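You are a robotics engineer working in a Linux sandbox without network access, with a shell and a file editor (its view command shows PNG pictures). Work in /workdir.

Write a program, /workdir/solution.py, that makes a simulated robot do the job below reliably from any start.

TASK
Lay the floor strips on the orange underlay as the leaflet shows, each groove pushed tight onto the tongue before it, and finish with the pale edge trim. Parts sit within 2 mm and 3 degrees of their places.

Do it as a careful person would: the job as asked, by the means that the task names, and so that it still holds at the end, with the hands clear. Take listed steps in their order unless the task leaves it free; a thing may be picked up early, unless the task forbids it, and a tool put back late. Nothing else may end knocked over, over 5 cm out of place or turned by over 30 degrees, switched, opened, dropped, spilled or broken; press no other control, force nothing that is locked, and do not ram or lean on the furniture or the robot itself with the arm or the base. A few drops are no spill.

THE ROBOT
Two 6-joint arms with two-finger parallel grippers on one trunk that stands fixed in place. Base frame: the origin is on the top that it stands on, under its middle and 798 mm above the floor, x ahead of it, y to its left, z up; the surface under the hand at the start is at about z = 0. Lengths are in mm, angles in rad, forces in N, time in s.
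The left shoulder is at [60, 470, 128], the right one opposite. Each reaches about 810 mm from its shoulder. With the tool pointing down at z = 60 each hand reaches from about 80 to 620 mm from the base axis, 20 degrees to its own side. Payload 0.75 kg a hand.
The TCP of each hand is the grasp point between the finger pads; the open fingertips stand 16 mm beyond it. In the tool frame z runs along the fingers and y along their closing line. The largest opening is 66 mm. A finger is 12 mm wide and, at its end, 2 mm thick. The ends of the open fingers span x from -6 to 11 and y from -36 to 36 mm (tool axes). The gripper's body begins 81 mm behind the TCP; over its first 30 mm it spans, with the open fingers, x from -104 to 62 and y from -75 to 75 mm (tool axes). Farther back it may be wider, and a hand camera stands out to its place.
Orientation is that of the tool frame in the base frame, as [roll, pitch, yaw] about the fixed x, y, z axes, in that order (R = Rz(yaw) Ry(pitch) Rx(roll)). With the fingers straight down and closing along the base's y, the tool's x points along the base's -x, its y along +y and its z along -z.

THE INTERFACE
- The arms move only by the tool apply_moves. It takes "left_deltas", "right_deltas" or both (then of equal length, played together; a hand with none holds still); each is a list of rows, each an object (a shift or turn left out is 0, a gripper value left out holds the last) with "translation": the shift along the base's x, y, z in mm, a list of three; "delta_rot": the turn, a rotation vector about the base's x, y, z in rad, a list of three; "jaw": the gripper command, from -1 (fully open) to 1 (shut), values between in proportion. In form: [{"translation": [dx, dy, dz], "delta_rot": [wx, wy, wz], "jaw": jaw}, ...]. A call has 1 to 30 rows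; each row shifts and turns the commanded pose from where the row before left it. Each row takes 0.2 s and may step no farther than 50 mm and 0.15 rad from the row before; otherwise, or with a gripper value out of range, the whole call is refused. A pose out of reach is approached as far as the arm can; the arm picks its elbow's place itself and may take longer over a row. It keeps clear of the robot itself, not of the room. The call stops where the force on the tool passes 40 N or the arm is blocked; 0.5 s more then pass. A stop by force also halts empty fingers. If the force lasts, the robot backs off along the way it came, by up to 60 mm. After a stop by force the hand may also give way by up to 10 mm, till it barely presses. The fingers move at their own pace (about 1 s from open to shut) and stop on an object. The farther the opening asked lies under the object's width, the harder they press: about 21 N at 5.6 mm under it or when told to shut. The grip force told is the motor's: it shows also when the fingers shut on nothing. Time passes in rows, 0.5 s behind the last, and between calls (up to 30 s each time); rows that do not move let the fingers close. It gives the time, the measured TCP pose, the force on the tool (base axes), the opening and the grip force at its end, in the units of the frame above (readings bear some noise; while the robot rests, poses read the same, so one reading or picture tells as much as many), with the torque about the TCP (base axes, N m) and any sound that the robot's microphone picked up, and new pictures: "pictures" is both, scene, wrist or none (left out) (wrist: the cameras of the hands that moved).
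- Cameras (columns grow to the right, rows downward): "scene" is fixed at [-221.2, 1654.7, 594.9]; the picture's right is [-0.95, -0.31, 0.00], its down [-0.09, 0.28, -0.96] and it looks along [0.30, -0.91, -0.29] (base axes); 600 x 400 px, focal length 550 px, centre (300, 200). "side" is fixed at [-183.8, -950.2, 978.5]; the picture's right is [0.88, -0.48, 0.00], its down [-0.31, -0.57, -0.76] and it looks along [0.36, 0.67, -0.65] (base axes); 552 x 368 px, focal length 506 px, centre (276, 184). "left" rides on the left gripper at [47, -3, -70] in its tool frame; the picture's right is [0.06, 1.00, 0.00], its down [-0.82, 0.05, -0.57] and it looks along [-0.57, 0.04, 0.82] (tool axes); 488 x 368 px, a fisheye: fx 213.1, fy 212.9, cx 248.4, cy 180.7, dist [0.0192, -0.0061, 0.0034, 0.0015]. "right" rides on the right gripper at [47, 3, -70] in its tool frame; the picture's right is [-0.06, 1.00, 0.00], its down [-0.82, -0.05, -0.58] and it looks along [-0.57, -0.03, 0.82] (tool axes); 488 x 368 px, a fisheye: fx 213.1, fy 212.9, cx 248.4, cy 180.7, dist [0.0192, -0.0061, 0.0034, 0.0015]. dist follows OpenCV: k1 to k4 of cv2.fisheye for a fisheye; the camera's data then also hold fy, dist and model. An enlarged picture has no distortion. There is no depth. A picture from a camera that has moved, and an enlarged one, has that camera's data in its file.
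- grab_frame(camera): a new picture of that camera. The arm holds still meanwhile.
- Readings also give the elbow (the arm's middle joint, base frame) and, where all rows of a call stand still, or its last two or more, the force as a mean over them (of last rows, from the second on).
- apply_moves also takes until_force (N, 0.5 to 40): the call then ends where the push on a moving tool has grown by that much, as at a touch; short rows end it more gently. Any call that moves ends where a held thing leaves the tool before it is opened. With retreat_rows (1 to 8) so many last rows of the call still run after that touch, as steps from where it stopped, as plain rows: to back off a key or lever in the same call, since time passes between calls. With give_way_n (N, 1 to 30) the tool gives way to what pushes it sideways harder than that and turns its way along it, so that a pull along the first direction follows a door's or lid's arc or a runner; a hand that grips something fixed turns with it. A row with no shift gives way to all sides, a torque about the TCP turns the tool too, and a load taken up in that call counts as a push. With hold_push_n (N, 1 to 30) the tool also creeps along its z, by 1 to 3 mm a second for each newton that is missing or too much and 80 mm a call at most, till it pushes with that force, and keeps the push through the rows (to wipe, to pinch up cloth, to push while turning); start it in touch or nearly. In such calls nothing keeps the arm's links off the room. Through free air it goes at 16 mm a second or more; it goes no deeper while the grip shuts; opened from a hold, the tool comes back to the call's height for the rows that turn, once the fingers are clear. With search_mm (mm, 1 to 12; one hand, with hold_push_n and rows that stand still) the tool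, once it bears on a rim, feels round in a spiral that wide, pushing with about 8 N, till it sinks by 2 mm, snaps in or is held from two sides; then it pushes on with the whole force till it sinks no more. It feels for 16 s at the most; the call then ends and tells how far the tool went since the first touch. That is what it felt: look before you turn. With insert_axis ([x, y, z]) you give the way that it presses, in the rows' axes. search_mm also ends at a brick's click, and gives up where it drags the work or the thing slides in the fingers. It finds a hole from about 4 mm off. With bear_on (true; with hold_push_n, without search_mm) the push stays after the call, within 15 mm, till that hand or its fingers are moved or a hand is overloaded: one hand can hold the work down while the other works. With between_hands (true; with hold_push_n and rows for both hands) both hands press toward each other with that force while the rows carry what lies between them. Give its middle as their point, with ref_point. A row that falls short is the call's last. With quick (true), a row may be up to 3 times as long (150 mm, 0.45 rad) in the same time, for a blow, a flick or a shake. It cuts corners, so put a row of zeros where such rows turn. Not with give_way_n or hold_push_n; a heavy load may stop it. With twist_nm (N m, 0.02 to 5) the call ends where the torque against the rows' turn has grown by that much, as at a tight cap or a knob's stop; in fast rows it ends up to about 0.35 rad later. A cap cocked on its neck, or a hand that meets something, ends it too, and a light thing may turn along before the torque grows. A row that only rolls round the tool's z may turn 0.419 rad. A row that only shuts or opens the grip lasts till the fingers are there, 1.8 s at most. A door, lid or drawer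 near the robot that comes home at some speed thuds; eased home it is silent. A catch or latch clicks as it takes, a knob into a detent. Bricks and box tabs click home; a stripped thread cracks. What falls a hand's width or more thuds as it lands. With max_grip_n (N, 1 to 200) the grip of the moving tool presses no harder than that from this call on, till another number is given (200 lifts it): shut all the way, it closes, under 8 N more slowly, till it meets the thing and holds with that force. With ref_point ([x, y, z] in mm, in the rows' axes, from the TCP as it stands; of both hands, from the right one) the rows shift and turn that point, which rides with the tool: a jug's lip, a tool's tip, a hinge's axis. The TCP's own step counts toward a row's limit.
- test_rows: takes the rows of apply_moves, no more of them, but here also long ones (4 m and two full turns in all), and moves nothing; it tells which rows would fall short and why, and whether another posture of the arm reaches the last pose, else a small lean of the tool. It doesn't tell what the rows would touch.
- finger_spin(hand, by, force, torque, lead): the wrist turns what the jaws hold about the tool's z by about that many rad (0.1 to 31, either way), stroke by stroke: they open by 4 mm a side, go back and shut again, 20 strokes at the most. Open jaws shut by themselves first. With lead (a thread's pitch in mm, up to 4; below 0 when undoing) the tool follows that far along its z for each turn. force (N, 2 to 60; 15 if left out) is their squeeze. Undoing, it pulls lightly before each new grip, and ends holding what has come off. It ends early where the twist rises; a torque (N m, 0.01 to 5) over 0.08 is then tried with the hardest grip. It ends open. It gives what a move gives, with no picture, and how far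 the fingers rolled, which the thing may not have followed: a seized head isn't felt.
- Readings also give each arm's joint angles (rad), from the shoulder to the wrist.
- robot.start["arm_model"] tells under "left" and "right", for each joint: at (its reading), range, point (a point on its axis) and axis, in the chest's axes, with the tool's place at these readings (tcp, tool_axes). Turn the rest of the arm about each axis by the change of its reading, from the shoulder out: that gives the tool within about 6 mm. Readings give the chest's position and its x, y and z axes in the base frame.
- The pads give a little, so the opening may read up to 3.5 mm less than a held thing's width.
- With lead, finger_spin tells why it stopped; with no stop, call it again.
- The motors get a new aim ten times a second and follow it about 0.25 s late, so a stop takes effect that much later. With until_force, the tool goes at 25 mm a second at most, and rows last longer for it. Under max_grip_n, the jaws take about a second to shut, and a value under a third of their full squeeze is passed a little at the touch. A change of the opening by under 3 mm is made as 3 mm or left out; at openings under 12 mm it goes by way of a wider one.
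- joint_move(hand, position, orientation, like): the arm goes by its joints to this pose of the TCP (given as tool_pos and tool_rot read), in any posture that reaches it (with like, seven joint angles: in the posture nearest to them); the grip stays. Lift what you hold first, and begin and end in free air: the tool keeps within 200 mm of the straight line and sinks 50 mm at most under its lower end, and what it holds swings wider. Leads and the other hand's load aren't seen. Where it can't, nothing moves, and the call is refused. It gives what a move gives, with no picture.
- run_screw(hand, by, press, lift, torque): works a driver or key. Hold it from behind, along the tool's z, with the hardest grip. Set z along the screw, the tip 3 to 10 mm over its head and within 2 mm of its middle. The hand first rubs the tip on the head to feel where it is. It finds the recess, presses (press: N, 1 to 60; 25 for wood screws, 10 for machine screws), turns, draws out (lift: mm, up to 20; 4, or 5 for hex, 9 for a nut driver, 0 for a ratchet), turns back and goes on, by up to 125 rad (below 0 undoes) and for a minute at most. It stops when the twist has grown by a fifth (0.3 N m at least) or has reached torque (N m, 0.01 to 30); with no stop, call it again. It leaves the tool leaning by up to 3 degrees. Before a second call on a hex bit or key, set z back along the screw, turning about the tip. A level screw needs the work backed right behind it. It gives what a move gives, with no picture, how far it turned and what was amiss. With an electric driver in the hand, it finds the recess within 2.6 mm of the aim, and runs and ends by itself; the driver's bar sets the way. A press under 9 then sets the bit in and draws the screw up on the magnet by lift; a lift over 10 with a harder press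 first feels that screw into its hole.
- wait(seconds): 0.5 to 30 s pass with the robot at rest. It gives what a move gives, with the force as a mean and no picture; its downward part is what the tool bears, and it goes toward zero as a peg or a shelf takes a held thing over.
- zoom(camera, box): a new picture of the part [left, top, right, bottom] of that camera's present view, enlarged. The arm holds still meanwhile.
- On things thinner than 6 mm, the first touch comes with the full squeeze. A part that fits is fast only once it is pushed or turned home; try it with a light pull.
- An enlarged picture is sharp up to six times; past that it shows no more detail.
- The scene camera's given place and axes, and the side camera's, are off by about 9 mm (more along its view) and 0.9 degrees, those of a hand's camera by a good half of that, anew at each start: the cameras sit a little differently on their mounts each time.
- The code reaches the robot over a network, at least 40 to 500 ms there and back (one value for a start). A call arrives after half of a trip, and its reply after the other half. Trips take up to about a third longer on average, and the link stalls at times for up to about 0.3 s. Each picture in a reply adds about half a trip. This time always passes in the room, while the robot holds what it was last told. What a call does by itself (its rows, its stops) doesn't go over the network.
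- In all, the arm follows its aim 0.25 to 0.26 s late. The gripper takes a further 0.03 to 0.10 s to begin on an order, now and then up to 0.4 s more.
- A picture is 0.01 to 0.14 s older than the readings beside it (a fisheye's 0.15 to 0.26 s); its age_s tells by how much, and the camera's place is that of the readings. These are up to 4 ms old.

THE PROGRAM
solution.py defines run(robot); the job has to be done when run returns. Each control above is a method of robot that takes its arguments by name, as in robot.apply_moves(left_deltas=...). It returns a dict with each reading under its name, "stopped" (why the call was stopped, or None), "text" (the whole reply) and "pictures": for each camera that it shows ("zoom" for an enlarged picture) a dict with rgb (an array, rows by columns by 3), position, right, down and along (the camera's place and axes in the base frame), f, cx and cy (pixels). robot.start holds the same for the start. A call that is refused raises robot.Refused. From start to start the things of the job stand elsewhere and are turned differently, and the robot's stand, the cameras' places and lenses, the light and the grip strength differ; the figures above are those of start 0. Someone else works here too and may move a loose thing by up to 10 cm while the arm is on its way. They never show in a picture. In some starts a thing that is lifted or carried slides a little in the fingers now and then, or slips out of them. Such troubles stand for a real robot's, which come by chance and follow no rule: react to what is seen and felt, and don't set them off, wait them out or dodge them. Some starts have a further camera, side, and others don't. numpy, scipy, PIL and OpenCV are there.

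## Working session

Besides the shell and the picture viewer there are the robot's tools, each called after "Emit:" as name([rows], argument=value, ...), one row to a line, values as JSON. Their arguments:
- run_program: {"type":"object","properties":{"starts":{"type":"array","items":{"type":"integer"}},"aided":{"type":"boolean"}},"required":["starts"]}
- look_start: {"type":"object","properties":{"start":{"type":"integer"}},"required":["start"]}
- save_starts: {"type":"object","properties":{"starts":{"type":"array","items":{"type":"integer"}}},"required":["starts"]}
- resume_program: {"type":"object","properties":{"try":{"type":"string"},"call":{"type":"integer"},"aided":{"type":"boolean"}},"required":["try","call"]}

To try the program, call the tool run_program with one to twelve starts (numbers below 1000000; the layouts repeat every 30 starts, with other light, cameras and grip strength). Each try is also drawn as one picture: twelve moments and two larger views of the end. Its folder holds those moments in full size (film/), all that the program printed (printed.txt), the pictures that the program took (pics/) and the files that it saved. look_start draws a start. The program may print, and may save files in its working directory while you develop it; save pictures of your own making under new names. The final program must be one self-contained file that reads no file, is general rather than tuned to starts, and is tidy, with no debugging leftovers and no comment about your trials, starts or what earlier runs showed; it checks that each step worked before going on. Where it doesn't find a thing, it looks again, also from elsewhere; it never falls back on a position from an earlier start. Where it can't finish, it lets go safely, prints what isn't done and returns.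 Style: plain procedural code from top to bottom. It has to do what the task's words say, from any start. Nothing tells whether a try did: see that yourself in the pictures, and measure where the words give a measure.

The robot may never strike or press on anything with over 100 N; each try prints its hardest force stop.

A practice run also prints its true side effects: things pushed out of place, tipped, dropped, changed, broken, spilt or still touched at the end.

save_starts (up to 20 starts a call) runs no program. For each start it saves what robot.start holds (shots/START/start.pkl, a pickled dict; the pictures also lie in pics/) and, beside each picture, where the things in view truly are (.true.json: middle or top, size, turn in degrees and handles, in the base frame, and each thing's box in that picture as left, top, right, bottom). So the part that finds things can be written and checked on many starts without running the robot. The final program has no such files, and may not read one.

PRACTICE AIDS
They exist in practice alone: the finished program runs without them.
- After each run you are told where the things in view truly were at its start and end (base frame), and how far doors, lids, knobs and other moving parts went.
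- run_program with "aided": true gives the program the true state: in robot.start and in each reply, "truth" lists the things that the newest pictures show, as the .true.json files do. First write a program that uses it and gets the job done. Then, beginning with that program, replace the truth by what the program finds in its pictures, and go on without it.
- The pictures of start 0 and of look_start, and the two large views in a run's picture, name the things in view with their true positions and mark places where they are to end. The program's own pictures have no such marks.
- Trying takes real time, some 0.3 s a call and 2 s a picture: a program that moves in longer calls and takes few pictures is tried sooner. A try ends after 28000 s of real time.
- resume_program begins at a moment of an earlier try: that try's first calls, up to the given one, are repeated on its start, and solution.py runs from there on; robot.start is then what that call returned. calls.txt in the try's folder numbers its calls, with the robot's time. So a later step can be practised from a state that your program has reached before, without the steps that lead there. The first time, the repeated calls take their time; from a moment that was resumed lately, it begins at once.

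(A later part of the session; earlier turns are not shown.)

View /workdir/v1.png

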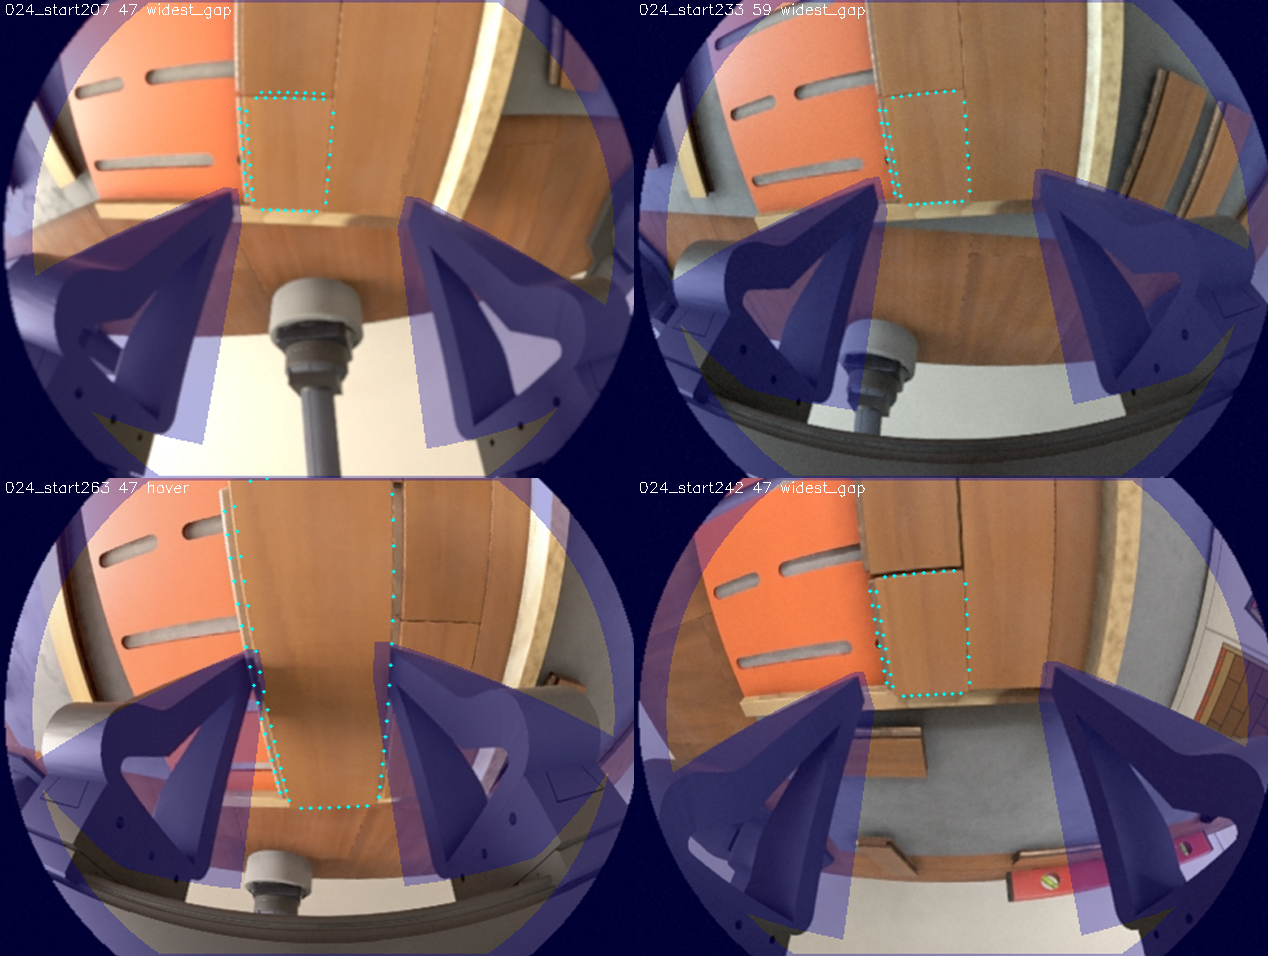

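```bash
cd /workdir; wc -l src/*; cat src/g_look.py
```

```text
  124 src/a_head.py
  186 src/b_move.py
   93 src/c_view.py
  141 src/d_bay.py
  252 src/e_part.py
  189 src/f_plan.py
  301 src/g_look.py
  302 src/h_work.py
 1588 total
# ---------------------------------------------------------------- looking round

def look(job, hand):
    picture = job["robot"].grab_frame(camera=hand)["pictures"][hand]
    return make_view(job["arms"][hand], picture, read_pose(job["reply"], hand), opening(job, hand))


def look_at(job, hands, target, distance, yaws, back=0.0):
    """Takes a picture of a point from about that distance with one of the hands, or None if none gets there."""
    options = [(cost + 3 * job["arms"][hand]["parked"], hand, pose) for hand in hands
               for cost, pose in viewpoints(hand, np.array(target, float), distance, yaws, back)]
    for _, hand, pose in sorted(options, key=lambda option: option[0])[:2]:
        if travel(job, hand, pose, 66):
            return look(job, hand)
    return None


def enlarge(job, view, points):
    """An enlarged picture of the part of a view in which the points lie."""
    hand, pixels, size = view["hand"], project(view, points), view["picture"]["rgb"].shape[1::-1]
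    low = np.clip(pixels.min(0), 0, np.subtract(size, 40))
    frame = np.r_[low, np.clip(pixels.max(0), low + 40, size)].round().astype(int).tolist()
    picture = job["robot"].zoom(camera=hand, box=frame)["pictures"]["zoom"]
    return make_view(job["arms"][hand], picture, read_pose(job["reply"], hand), opening(job, hand))


def find_bay(job, hand, front, near):
    """Looks for the bay from above, from several places if need be.  Gives the view and the pose that it shows, or None."""
    for x, y, yaw in ((0, 0, 0), (60, 60, 0.8), (-50, 0, -0.8), (40, -70, 1.6), (0, 120, -1.6)):
        view = look_at(job, [hand], (near[0] + x, near[1] + y * SIDE[hand], UNDERLAY_Z), 210, [yaw * SIDE[hand]])
        if view:
            pose, share, _ = search_bay(view, near, front)
            if share > 0.6 and bay_likeness(view, pose, front) > 0.55:
                return view, pose
    return None


def touch_underlay(job, hand):
    """Feels for the underlay with the shut fingers.  Gives a list with the hand and its joint angles at the touch, or an empty one."""
    spots = [shift(*carry(job["bay"], (x, y, 0))) @ fingertips(0, 0) for x in (-SLOT_PITCH / 2, SLOT_PITCH / 2) for y in (-50, 20)]
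    spot = min(spots, key=lambda spot: strain(hand, spot, 0, []) + np.linalg.norm(wrist_reach(hand, spot)) / 100)
    if travel(job, hand, shift(z=16) @ spot, 0) and shove(job, hand, BELOW, 8, 26, 5, 6):
        return [(hand, inverse(hand, read_pose(job["reply"], hand)))]
    return []


def measure_bay(job):
    """Looks at the empty bay in many postures of both arms, to learn its place and the errors of the arms' readings."""
    front, sightings, touches = places()[0]["front"], [], []
    for hand in HANDS:
        found = find_bay(job, hand, front, (330, 0) if job["bay"] is None else job["bay"][:2, 3])
        if not found:
            return False
        sightings.append(found)
        job["bay"] = calibrate(job["arms"], sightings, touches, found[1])
        for x, y, distance, yaw in ((-20, 10, 100, 1.3), (50, 50, 90, 0.5), (-60, 30, 100, -0.5), (30, 40, 110, -1.6), (40, 50, 130, -2.6)):
            view = look_at(job, [hand], job["bay"][:3, 3] + (x, y * SIDE[hand], 0), distance, [yaw * SIDE[hand]])
            if view:
                pose, share, _ = best_bay(view, [job["bay"] @ shift(*way) for way in ((0, 0), (-10, 0), (10, 0), (0, 10), (0, -10))], front)
                if share > 0.6 and bay_likeness(view, pose, front) > 0.6:
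                    sightings.append((view, pose))
                    job["bay"] = calibrate(job["arms"], sightings, touches, job["bay"])
        touches += touch_underlay(job, hand)
        job["bay"] = calibrate(job["arms"], sightings, touches, job["bay"])
    return True


def follow_bay(job, view, place):
    """Corrects the bay's pose by a view, also if the bay has been moved; tells whether the view shows it well enough."""
    view, front = dict(view, clear=view["clear"].copy()), place["front"]
    for pose, corners in bodies(job)[5:]:
        hide(view, carry(pose, corners))
    pose, share, _ = fit_bay(view, job["bay"], front, (5, 3, 2), (4, 4, 1, 0.006, 0.006, 0.02))
    if share < 0.5:
        pose, share, _ = best_bay(view, [job["bay"] @ shift(x, y) for x in (0, -12, 12) for y in (0, -12, 12)], front)
        if share < 0.65 and front > -50:
            pose, share, _ = search_bay(view, job["bay"][:2, 3], front)
        if share < 0.65 or bay_likeness(view, pose, front) < 0.6:
            return False
    job["bay"] = level(pose, UNDERLAY_Z)
    return True


def check_bay(job, place):
    """Looks at the bare underlay from above, in case the bay has been pushed."""
    yaw = heading(job["bay"])
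    view = look_at(job, HANDS, carry(job["bay"], (0, (place["front"] - BAY_Y) / 2, 0)), 150, [yaw, yaw + np.pi])
    if view:
        follow_bay(job, view, place)


def in_bay(job, pose, margin=0.0):
    return bool((np.abs(difference(job["bay"], pose)[:2]) + margin < (BAY_X, BAY_Y)).all())


def in_work_area(pose):
    return WORK_X[0] - 15 < pose[0, 3] < WORK_X[1] + 20


def apart(pose, other):
    return np.linalg.norm((pose - other)[:2, 3])


def fixed_edges(job, parts=()):
    """Points along the edges of the bay, of the floor that is laid in it and of some loose parts."""
    boxes = [corners for _, corners in bodies(job)[:5]] + [box((-RAIL_X, RAIL_X), (STARTER_Y, WALL_Y), (0, THICK))]
    for part in job["laid"] + [dict(part, pose=np.linalg.inv(job["bay"]) @ part["pose"]) for part in parts]:
        x, y, tongue = LENGTH[part["kind"]] / 2, WIDTH[part["kind"]] / 2, TONGUE[part["kind"]]
        boxes += [carry(part["pose"], box((-x, x), (-y, y), (-THICK, 0))), carry(part["pose"], box((-x, x), (-y - tongue, -y), (-10, -5)))]
    boxes += [box((column * SLOT_PITCH - SLOT_HALF, column * SLOT_PITCH + SLOT_HALF), ends, (0, 0))
              for column in range(-2, 3) for ends in SLOTS[column % 2]]
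    return carry(job["bay"], [site[:3] for corners in boxes for ends in corners[EDGES] for site in edge(*ends, (0, 0, 0), 2)])


def loose_ones(job, view, fits):
    """Of the parts fitted to a view, those that are of wood, lie on the ground and are more than edges of the bay and its floor."""
    fixed = cKDTree(project(view, fixed_edges(job)))

    def is_loose(part):
        new = (fixed.query(project(view, part["outline"]))[0] > 2.5).sum()
        pose, foot = part["pose"], carry(part["pose"], part_box(part["kind"]))[:, 2].min()
        grounded = pose[2, 3] > 6 + UNDERLAY_Z * in_bay(job, pose, 20) and foot < (UNDERLAY_Z + 45 if in_bay(job, pose, -10) else BOARD_Z + THICK + 7)
        return new > 0.3 * (LENGTH[part["kind"]] / 4 + 14) and grounded and in_work_area(pose)

    return [part for part in fits if part["pinned"] and is_wood(job["arms"][view["hand"]], hue(view, part)) and is_loose(part)]


def sighted_parts(job, view, middle, half, heights):
    """The loose parts that a view shows lying round a point, at about these heights."""
    rough = [part for z in heights for part in outlines(view, middle, half, z) if is_wood(job["arms"][view["hand"]], hue(view, part))]
    fits = [fit_either_way(view, part["kind"], part["pose"], LYING)[0] for part in rough]
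    return loose_ones(job, view, [part for part in fits if part["score"] > 0.48])


def note_parts(job, found):
    """Enters sighted parts in the list of loose ones, unless they were seen better before."""
    job["loose"] = best_apart(job["loose"] + found)


def forget(job, part):
    job["loose"] = [other for other in job["loose"] if other is not part]


def survey(job, hand):
    """Looks over one side of the work area, each time in another way, and lists its loose parts afresh."""
    rounds = job["arms"][hand]["surveys"]
    spots = [[(300, 350, 0), (400, 350, 0), (500, 350, 0)],
             [(330, 60, 1.6), (380, 200, 1.6), (400, 340, 1.6), (400, 480, 1.6)],
             [(220, 250, 0.6), (450, 130, -0.6), (520, 320, 0.6), (400, 520, -0.6), (250, 450, 0), (330, 30, 0)]][rounds % 3]
    job["arms"][hand]["surveys"] += 1
    found, hues = [], []
    for x, y, yaw in spots:
        target = np.array([x, y * SIDE[hand] + job["bay"][1, 3] / 2])
        view = look_at(job, [hand], (*target, BOARD_Z), 235, [yaw * -SIDE[hand]])
        if view:
            seen = sighted_parts(job, view, target, 300, HEIGHTS if rounds else HEIGHTS[:1])
            found += seen
            hues += [hue(view, part) for part in seen if part["kind"] != "trim" and part["score"] > 0.6]
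    if hues and not rounds:
        job["arms"][hand]["wood"] = np.median(hues, axis=0)
    job["loose"] = [part for part in job["loose"] if nearer_hand(part["pose"]) != hand]
    note_parts(job, found)


def tongue_side(job, view, part):
    """Turns a strip's frame so that its tongue is where an enlarged picture shows it; tells whether that is plain."""
    close = enlarge(job, view, carry(part["pose"], box((-42, 42), (-42, 42), (0,))))
    rough = fit_either_way(view, part["kind"], part["pose"], KNOWN)
    best, other = sorted((fit_part(close, part["kind"], fit["pose"], (1, 2.5, 3, 0.02, 0.02, 0.02)) for fit in rough), key=lambda fit: -fit["merit"])
    part["pose"] = best["pose"]
    return best["merit"] > other["merit"] + 2


def flank_view(job, part, side):
    """An enlarged picture of one flank of the trim, with the trim's pose in it, or None if no hand gets there."""
    above = level(part["pose"], max(part["pose"][2, 3] + 70, CLEAR_Z))
    poses = [above @ shift(x, side * y) @ turn(z=way) @ DOWN @ shift(-35) for y in (125, 90) for x in (0, -60, 60) for way in (0, np.pi, -side * np.pi / 2)]
    for hand in sorted(HANDS, key=lambda hand: hand != nearer_hand(part["pose"])):
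        for pose in poses:
            if strain(hand, pose, 66, []) < 3 and travel(job, hand, pose, 66):
                view = look(job, hand)
                pose = fit_part(view, "trim", part["pose"], KNOWN)["pose"]
                close = enlarge(job, view, carry(pose, box((-45, 45), (-25, 25), (-20, 5))))
                return close, fit_part(close, "trim", pose, (0.1, 1.5, 1.5, 0.005, 0.01, 0.01))["pose"]
    return None


def groove_side(job, part):
    """Turns the trim's frame so that its groove is where its flanks show it; tells whether that is plain."""
    shades = []
    for side in (1, -1):
        seen = flank_view(job, part, side)
        shade = flank_shade(*seen, side) if seen else None
        shades.append(0.07 if shade is None else shade)
    part["pose"] = part["pose"] @ turn(z=np.pi * (shades[1] > shades[0]))
    return abs(shades[0] - shades[1]) > 0.06 and max(shades) > 0.05


def nearest_match(job, part, found):
    """Of sighted parts, the one that is likeliest to be this part and is no other known one, or None."""
    same = [fit for fit in best_apart(found) if fit["kind"] == part["kind"] and apart(fit["pose"], part["pose"]) < 130
            and not any(other["kind"] == fit["kind"] and apart(fit["pose"], other["pose"]) < 16 for other in job["loose"])]
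    return min(same, key=lambda fit: apart(fit["pose"], part["pose"]) - 300 * fit["score"], default=None)


def trace_tumbled(job, part, fell):
    """Looks from all round for a part that may lie in any way near its last place, and updates its pose; tells whether it was found.

    One that is known to have fallen is looked for longer, and may be partly hidden.
    """
    middle, views = part["pose"][:2, 3], []
    for spread, yaws, least in ((45, (0, 1.6), 0.47), (70, (0.8, -0.8), 0.27))[:1 + fell]:
        views += filter(None, [look_at(job, HANDS, carry(shift(*middle, 40) @ turn(z=yaw), (0, aside, 0)), 150, [yaw])
                               for yaw in yaws for aside in (-spread - 20, spread + 20)])
        found = tumbled_parts(views, part["kind"], middle, spread, bodies(job), fixed_edges(job, job["loose"])) if views else []
        fit = nearest_match(job, part, [fit for fit in found if fit["score"] > least and in_work_area(fit["pose"])
                                        and any(is_wood(job["arms"][view["hand"]], hue(view, fit)) for view in views)])
        if fit:
            part["pose"] = fit["pose"]
            return True
    return False


def is_upside_down(job, view, part):
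    """A strip tells by its pale underside.  The trim tells by its groove, which has changed sides since it fell."""
    if part["kind"] == "trim":
        return bool(part["pose"][:3, 0] @ job["trim_axis"] < 0)
    return bool(is_pale(job["arms"][view["hand"]], hue(view, part)))


def examine(job, part):
    """Finds a part again and, unless it stands steeply, sees from close by where its groove and its top are; tells whether it could."""
    kind, fell, misses, traced = part["kind"], part["fallen"], 2 * part["fallen"], False
    part["fallen"] = False
    for aside in (0, 18, -18, 0, 18, -18, 0):
        forget(job, part)
        if misses == 2 and not traced and trace_tumbled(job, part, fell):
            misses, traced = 0, True
            if is_steep(part):
                job["loose"].append(part)
                return True
        yaw = heading(part["pose"]) + 1.1 * misses
        distance = 170 if misses else 120 if kind == "trim" else 75
        view = look_at(job, HANDS, carry(part["pose"], (0, aside, 0)), distance, [yaw, yaw + np.pi], max(LENGTH[kind] - 130, 0) / 2)
        found = loose_ones(job, view, fit_either_way(view, kind, part["pose"], LEANING if traced else LYING)[:1]) if view else []
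        if view and not (traced and found):
            found = [fit for fit in found if fit["score"] > 0.45]
            found += sighted_parts(job, view, part["pose"][:2, 3], 220, HEIGHTS if misses else [part["pose"][2, 3]])
        fit, others = nearest_match(job, part, found), [fit for fit in found if fit["score"] > 0.65]
        if not fit:
            note_parts(job, others)
            misses += 1
            if misses > 3 or (misses == 1 and not traced and any(overlap(part, other) for other in others) and part["score"] < 1):
                return False
            continue
        centred, misses = apart(fit["pose"], part["pose"]) < 22 and overlap(fit, part) and not misses, 0
        part.update(pose=fit["pose"], score=1.0)
        if traced:
            job["loose"].append(part)
        else:
            note_parts(job, [part] + others)
        if centred and (groove_side(job, part) if kind == "trim" else tongue_side(job, view, part)):
            part.update(sided=True, flipped=is_upside_down(job, view, part))
            return True
    return False


def widest_gap(job, place):
    """Looks along the seam behind a place from right above it.

    Gives the widest gap, how far from the middle of the place that is, and the last view; or None if it can't be seen.
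    """
    half, yaw, gaps = LENGTH[place["kind"]] / 2, heading(job["bay"]), []
    seam = job["bay"] @ place["pose"] @ shift(y=WIDTH[place["kind"]] / 2)
    for middle in (0,) if half < 100 else (-70, 70):
        view = look_at(job, HANDS, carry(seam, (middle, -3, 0)), 75, [yaw, yaw + np.pi])
        spots = middle + np.linspace(-1, 1, 7) * (min(half, 70) - 15)
        widths = [(seam_width(view, seam, x), x) for x in spots] if view else []
        if sum(width is not None for width, _ in widths) < len(spots) / 2:
            return None
        gaps += [(width, x) for width, x in widths if width is not None]
    return *max(gaps), view


def seam_gap(job, place, part):
    """Looks at a part in its row and updates its pose.  Gives the widest gap behind it and where that is, or None if it isn't there."""
    kind = place["kind"]
    for _ in range(2):
        seen = widest_gap(job, place)
        if not seen:
            continue
        gap, x, view = seen
        follow_bay(job, view, dict(place, front=place["front"] - WIDTH[kind]))
        home = job["bay"] @ place["pose"]
        fit = max((fit_part(view, kind, home @ shift(y=y), (1.5, 3, 1.5, 0.01, 0.01, 0.02)) for y in (0, -9, -SET_BACK)), key=lambda fit: fit["merit"])
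        if fit["pinned"]:
            part["pose"], behind = fit["pose"], -difference(home, fit["pose"])[1]
            return (behind, 0.0) if behind > 4 else (gap, x)
    return None
```

```bash
cd /workdir; cat src/h_work.py
```

```text
# ---------------------------------------------------------------- handling a part

def holds(job, hand, kind):
    return WIDTH[kind] - 8 < opening(job, hand) < WIDTH[kind] + TONGUE[kind] + 4 and job["reply"][hand + "_finger_force"] > 4


def pick(job, hand, part, grip):
    """Takes a part up.  Gives the pose of the TCP in the part's frame, or None if the hand is empty."""
    kind, above = part["kind"], part["pose"] @ shift(z=THICK + 12) @ grip
    if not travel(job, hand, above, open_width(kind)) or tool(job, hand)[2, 3] > above[2, 3] + 8:
        return None
    fit = fit_part(look(job, hand), kind, part["pose"], np.multiply(KNOWN, (0.3 if kind == "trim" else 1, 1, 1, 1, 1, 1)))
    if not fit["pinned"] or np.abs(difference(part["pose"], fit["pose"])[:3]).max() > 9:
        return None

    def miss():
        return difference(fit["pose"], tool(job, hand) @ np.linalg.inv(grip))

    if abs(miss()[1]) > 2.5:
        settle(job, hand, fit["pose"] @ shift(z=THICK + 6) @ grip)
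    if move(job, hand, fit["pose"] @ shift(z=7) @ grip, 8) and miss()[2] < 11:
        shove(job, hand, -fit["pose"][:3, 2], 3, 9, 3, 5)
        if job["reply"][hand + "_wrist_force"][2] > 17:
            move(job, hand, shift(z=2) @ job["arms"][hand]["goal"], 6, touching=True)
        if miss()[2] < 6:
            set_jaws(job, hand, 0)
            if holds(job, hand, kind):
                x, _, z, _, pitch, _ = miss()
                return shift(x, 0, z) @ turn(y=pitch) @ grip
            set_jaws(job, hand, open_width(kind))
    part["fumbles"] += 1
    return None


def drag(job, part):
    """Presses the shut fingers on a part and draws it toward free ground; one that stands steeply falls over."""
    route = plan_drag(job, part)
    if route:
        hand, touch, way = route
        if travel(job, hand, shift(z=22) @ touch, 0) and shove(job, hand, BELOW, 12, 34, 6, 6):
            start, length = tool(job, hand), np.linalg.norm(way)
            shove(job, hand, way / length, 4, length, 9, 12)
            part["pose"] = shift(*(tool(job, hand) - start)[:2, 3]) @ part["pose"]
    part.update(sided=False, fallen=True, fumbles=0)


def turn_over(job, hand, part, grip):
    """Passes a part that is held upside down to the other hand, which comes from the opposite side.

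    Gives the hand that should now hold it, and its grip.
    """
    kind, other = part["kind"], HANDS[hand == HANDS[0]]
    upright = {each: shift(330, 150 * SIDE[each], 175) @ DOWN for each in HANDS}
    offering = shift(330, 0, 175) @ turn(x=-SIDE[hand] * np.pi / 2) @ DOWN @ turn(y=grip[2, 0] / 2)
    if not (travel(job, hand, upright[hand]) and move(job, hand, offering)):
        return hand, grip
    pose = tool(job, hand) @ np.linalg.inv(grip) @ shift(z=-THICK) @ turn(y=np.pi)
    x = carry(grip, (0, 0, FINGER_TIP))[0]
    taking = max((shift(np.copysign(33, x) - x, -TONGUE[kind] / 2, 1 - THICK) @ fingertips(way, 0) for way in (0, np.pi)),
                 key=lambda taking: (pose @ taking)[:3, 0] @ DOWN[:3, 0])
    job["arms"][other]["parked"] = False
    if move(job, other, upright[other], width=66) and move(job, other, pose @ shift(z=THICK + 28) @ taking) and holds(job, hand, kind):
        fit = fit_part(look(job, other), kind, pose, (2 if kind == "trim" else 5, 5, 5, 0.04, 0.04, 0.04))
        if fit["pinned"] and settle(job, other, fit["pose"] @ shift(z=THICK + 8) @ taking) and move(job, other, fit["pose"] @ taking, 8):
            set_jaws(job, other, 0)
    if holds(job, other, kind):
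        hand, other, grip, part["flipped"] = other, hand, taking, False
    set_jaws(job, other, 66)
    move(job, other, tool(job, other) @ shift(z=-60))
    move(job, other, upright[other])
    park(job, other)
    move(job, hand, upright[hand])
    return hand, grip


def hover(job, hand, place, grip, target):
    """Carries the part to above a pose in the bay, and looks how it sits in the fingers and where the bay is.

    Gives the grip as it now is, or None if the part is gone.
    """
    kind = place["kind"]
    for _ in range(2):
        arrived = travel(job, hand, raised(job["bay"] @ target @ grip))
        if not holds(job, hand, kind):
            return None
        if arrived:
            break
    view, fits = look(job, hand), []
    for roll, pitch in [(0, pitch) for pitch in (0, -0.15, 0.15, -0.3, 0.3, -0.45, 0.45)] + [(-0.28, 0), (0.28, 0)]:
        pivot = view["tool"] @ shift(z=8) @ turn(roll, pitch) @ shift(z=-8)
        fits.append(fit_part(view, kind, pivot @ np.linalg.inv(grip), (3, 1, 2.5, 0.04 if roll else 0.015, 0.04, 0.015)))
        fits[-1]["merit"] -= 2.5 * (pitch != 0) + 4 * (roll != 0)
    fit = max(fits, key=lambda fit: fit["merit"])
    hide(view, carry(fit["pose"], part_box(kind, 2)))
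    follow_bay(job, view, place)
    return np.linalg.inv(fit["pose"]) @ view["tool"] if fit["pinned"] or fit["score"] > 0.48 else grip


def release(job, hand, kind):
    """Lets go of a part and lifts the hand off it."""
    set_jaws(job, hand, open_width(kind) - 4)
    move(job, hand, shift(z=30) @ tool(job, hand), 12)


def rest(job, hand, place, grip, spot):
    """Puts the held part down on a resting place.  Gives the pose in which it was left, or None if it fell."""
    grip = hover(job, hand, place, grip, spot)
    if grip is None:
        return None
    goal = job["bay"] @ spot @ grip
    if move(job, hand, shift(z=12) @ goal, 15):
        move(job, hand, shift(z=-1.5) @ goal, 5, touching=True)
    if not holds(job, hand, place["kind"]):
        return None
    pose = level(tool(job, hand) @ np.linalg.inv(grip), UNDERLAY_Z + spot[2, 3])
    release(job, hand, place["kind"])
    return pose


def insert(job, hand, place, grip):
    """Lowers the held part into its row and slides it up to the rail or its neighbour; tells whether it lies flat there."""
    home, goal = job["bay"] @ place["pose"], job["bay"] @ entry(place) @ grip
    if abs(grip[2, 1]) > 0.12 or strain(hand, goal, open_width(place["kind"]) - 5, bodies(job)) > 25:
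        return False
    if not (settle(job, hand, shift(z=18) @ goal) and move(job, hand, goal, 6) and tool(job, hand)[2, 3] < goal[2, 3] + 4):
        return False
    if not (holds(job, hand, place["kind"]) and shove(job, hand, -home[:3, 0], 4, 18, 3.2, 6)):
        return False
    pressed = difference(home, job["arms"][hand]["goal"] @ np.linalg.inv(grip))[0]
    for ease, depth in ((1, 2.5), (2.5, 7), (3, 12)):
        move(job, hand, home @ shift(pressed + ease, -SET_BACK, -depth) @ grip, 4, touching=True)
        x, _, z, _, _, _ = difference(home, tool(job, hand) @ np.linalg.inv(grip))
        z = min(z, carry(tool(job, hand), (0, 0, FINGER_TIP))[2] - UNDERLAY_Z - 1)
        if z < 3 or job["reply"][hand + "_wrist_force"][2] > 12:
            break
    return holds(job, hand, place["kind"]) and z < (4 if place["last"] else 6.5) and abs(x) < 8


def bring(job, hand, part, place, grip, spot):
    """Takes the held part to its row or, if told so or if it won't go in, to a resting place, and lets go of it.

    Updates the part's pose; tells whether it was left in its row.
    """
    kind, tries = part["kind"], 3 * (spot is None)
    if part["flipped"]:
        (hand, grip), tries, part["sided"] = turn_over(job, hand, part, grip), 0, False
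    for _ in range(tries):
        seen = hover(job, hand, place, grip, entry(place))
        if seen is None:
            break
        grip = seen
        if insert(job, hand, place, grip):
            release(job, hand, kind)
            part.update(pose=job["bay"] @ place["pose"] @ shift(-1, -SET_BACK), sided=False)
            return True
    if spot is None:
        spot = min(resting_places(job, part, place), key=lambda spot: strain(hand, job["bay"] @ spot @ grip, open_width(kind), bodies(job)))
    pose = rest(job, hand, place, grip, spot) if holds(job, hand, kind) else None
    if pose is None:
        if opening(job, hand) > THICK - 6 and travel(job, hand, job["bay"] @ spot @ shift(z=50) @ grip):
            shove(job, hand, BELOW, 6, 52, 3, 5)
            release(job, hand, kind)
        pose = tool(job, hand) @ np.linalg.inv(grip)
        pose = level(pose, (UNDERLAY_Z if in_bay(job, pose) else BOARD_Z) + THICK)
        part.update(sided=False, fallen=True)
    part["pose"] = pose
    if kind == "trim":
        job["trim_axis"] = pose[:3, 0] * (-1 if part["flipped"] else 1)
    return False


def lies_in_row(job, place, part):
    """Whether a part lies flat before its place, ready to be pushed home."""
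    x, y, z, roll, pitch, yaw = difference(job["bay"] @ place["pose"], part["pose"])
    flat = z + abs(pitch) * LENGTH[part["kind"]] / 2 < 8 and abs(roll) < 0.12
    return flat and abs(x) < 5 and -SET_BACK - 12 < y < 4 and abs(yaw) < 0.12 and not part["flipped"]


def look_back(job, hand, part):
    """Looks how a part that was just let go has come to lie; tells whether it was seen."""
    move(job, hand, raised(tool(job, hand)), width=66)
    fit = fit_part(look(job, hand), part["kind"], part["pose"], (2.5, 3, 2, 0.015, 0.03, 0.04))
    part["pose"] = fit["pose"]
    return fit["pinned"]


def push(job, place, x, gap, firmness):
    """Pushes with the shut fingers on the front of a part, x from its middle, that lies about gap before its place."""
    x = np.clip(x, 14 - LENGTH[place["kind"]] / 2, LENGTH[place["kind"]] / 2 - 14)
    _, hand, touch = pusher(job, working_hand(job), place, x)
    start = job["bay"] @ place["pose"] @ shift(y=-gap - 8) @ touch
    if travel(job, hand, shift(z=22) @ start, 0) and settle(job, hand, start, 8):
        shove(job, hand, job["bay"][:3, 1], gap + 4, gap + 14, 8 * firmness, 5 * firmness)
        move(job, hand, shift(*-6 * job["bay"][:3, 1]) @ tool(job, hand))


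def push_home(job, place, part):
    """Pushes a part's groove onto the tongue before it, harder each time and where it gapes most, till the seam is tight.

    Gives the gap that is left, or None if the part is no longer seen in its row.
    """
    gap, x = -difference(job["bay"] @ place["pose"], part["pose"])[1], 0.0
    for firmness in (1, 1.3, 1.7, 2):
        push(job, place, 0.6 * x, gap, firmness)
        seen = seam_gap(job, place, part)
        if not seen:
            return None
        gap, x = seen
        if gap < TIGHT:
            break
    return gap


def tighten(job):
    """Checks every seam of the finished floor, and pushes on the trim where one has opened.  Gives the rows that still gape."""
    trim = job["laid"][-1]
    rows = {place["row"]: dict(trim, pose=shift(y=place["front"] + TONGUE["long"] - WIDTH["trim"] / 2, z=THICK)) for place in job["laid"]}
    for firmness in (1.3, 2, None):
        gaps = {row: widest_gap(job, place) for row, place in rows.items()}
        gaps = {row: seen for row, seen in gaps.items() if not seen or seen[0] >= TIGHT}
        rows = {row: rows[row] for row in gaps}
        for seen in filter(None, gaps.values()) if firmness else ():
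            push(job, trim, 0.8 * seen[1], 0.0, firmness)
    return list(rows)


def doubted(part, doubts):
    return sum(apart(part["pose"], pose) < 20 for pose in doubts)


def next_part(job, kind, doubts):
    """The loose part of a kind to take next, or None.  One that fell or lies in the bay goes first, and one that gave trouble last."""
    def cost(part):
        urgent = part["fallen"] or in_bay(job, part["pose"], -30)
        return min(awkwardness(job, part), 40) + 25 * doubted(part, doubts) - 20 * part["score"] - 100 * urgent

    return min((part for part in job["loose"] if part["kind"] == kind and doubted(part, doubts) < 5), key=cost, default=None)


def lay(job, place):
    """Fetches a part of the right kind and lays it in a place; tells whether it did."""
    doubts = []
    for attempt in range(25):
        if attempt:
            check_bay(job, place)
        part = next_part(job, place["kind"], doubts)
        if part is None:
            doubts = doubts[::2]
            survey(job, min(HANDS, key=lambda hand: job["arms"][hand]["surveys"]))
            continue
        if not (part["sided"] or examine(job, part)):
            doubts.append(part["pose"])
            continue
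        if not lies_in_row(job, place, part):
            if is_steep(part) or awkwardness(job, part) > (10, 1.5, -1)[part["fumbles"]]:
                doubts.append(part["pose"])
                drag(job, part)
                continue
            route = plan(job, part, place)
            grip = pick(job, route[0], part, route[1]) if route else None
            if grip is None:
                doubts.append(part["pose"])
                part["sided"] = False
                continue
            hand, _, spot = route
            forget(job, part)
            if not (bring(job, hand, part, place, grip, spot) and look_back(job, hand, part) and lies_in_row(job, place, part)):
                job["loose"].append(part)
                continue
        forget(job, part)
        gap = push_home(job, place, part)
        if gap is not None and gap < 3:
            return True
        part["sided"] = False
        job["loose"].append(part)
    return False


def run(robot):
    job = {"robot": robot, "reply": robot.start, "bay": None, "loose": [], "laid": [], "trim_axis": np.zeros(3), "arms": {}}
    for hand in HANDS:
        job["arms"][hand] = {"hand": hand, "offsets": np.zeros(6), "mount_error": np.eye(4), "lead": np.zeros((2, 6)),
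                             "command": read_pose(robot.start, hand), "goal": read_pose(robot.start, hand), "known": False,
                             "parked": False, "surveys": 0, "wood": np.array([0.43, 0.43])}
    if measure_bay(job):
        for hand in HANDS[::-1]:
            survey(job, hand)
        for place in places():
            if not lay(job, place):
                break
            job["laid"].append(place)
        else:
            for row in tighten(job):
                print(f"Not done: the seam behind row {row} was not seen to be tight.")
    else:
        print("Not done: the sample bay was not found.")
    for hand in HANDS:
        park(job, hand)
    for place in places()[len(job["laid"]):]:
        print(f"Not done: the {place['kind']} part of row {place['row']} is not in its place.")
```

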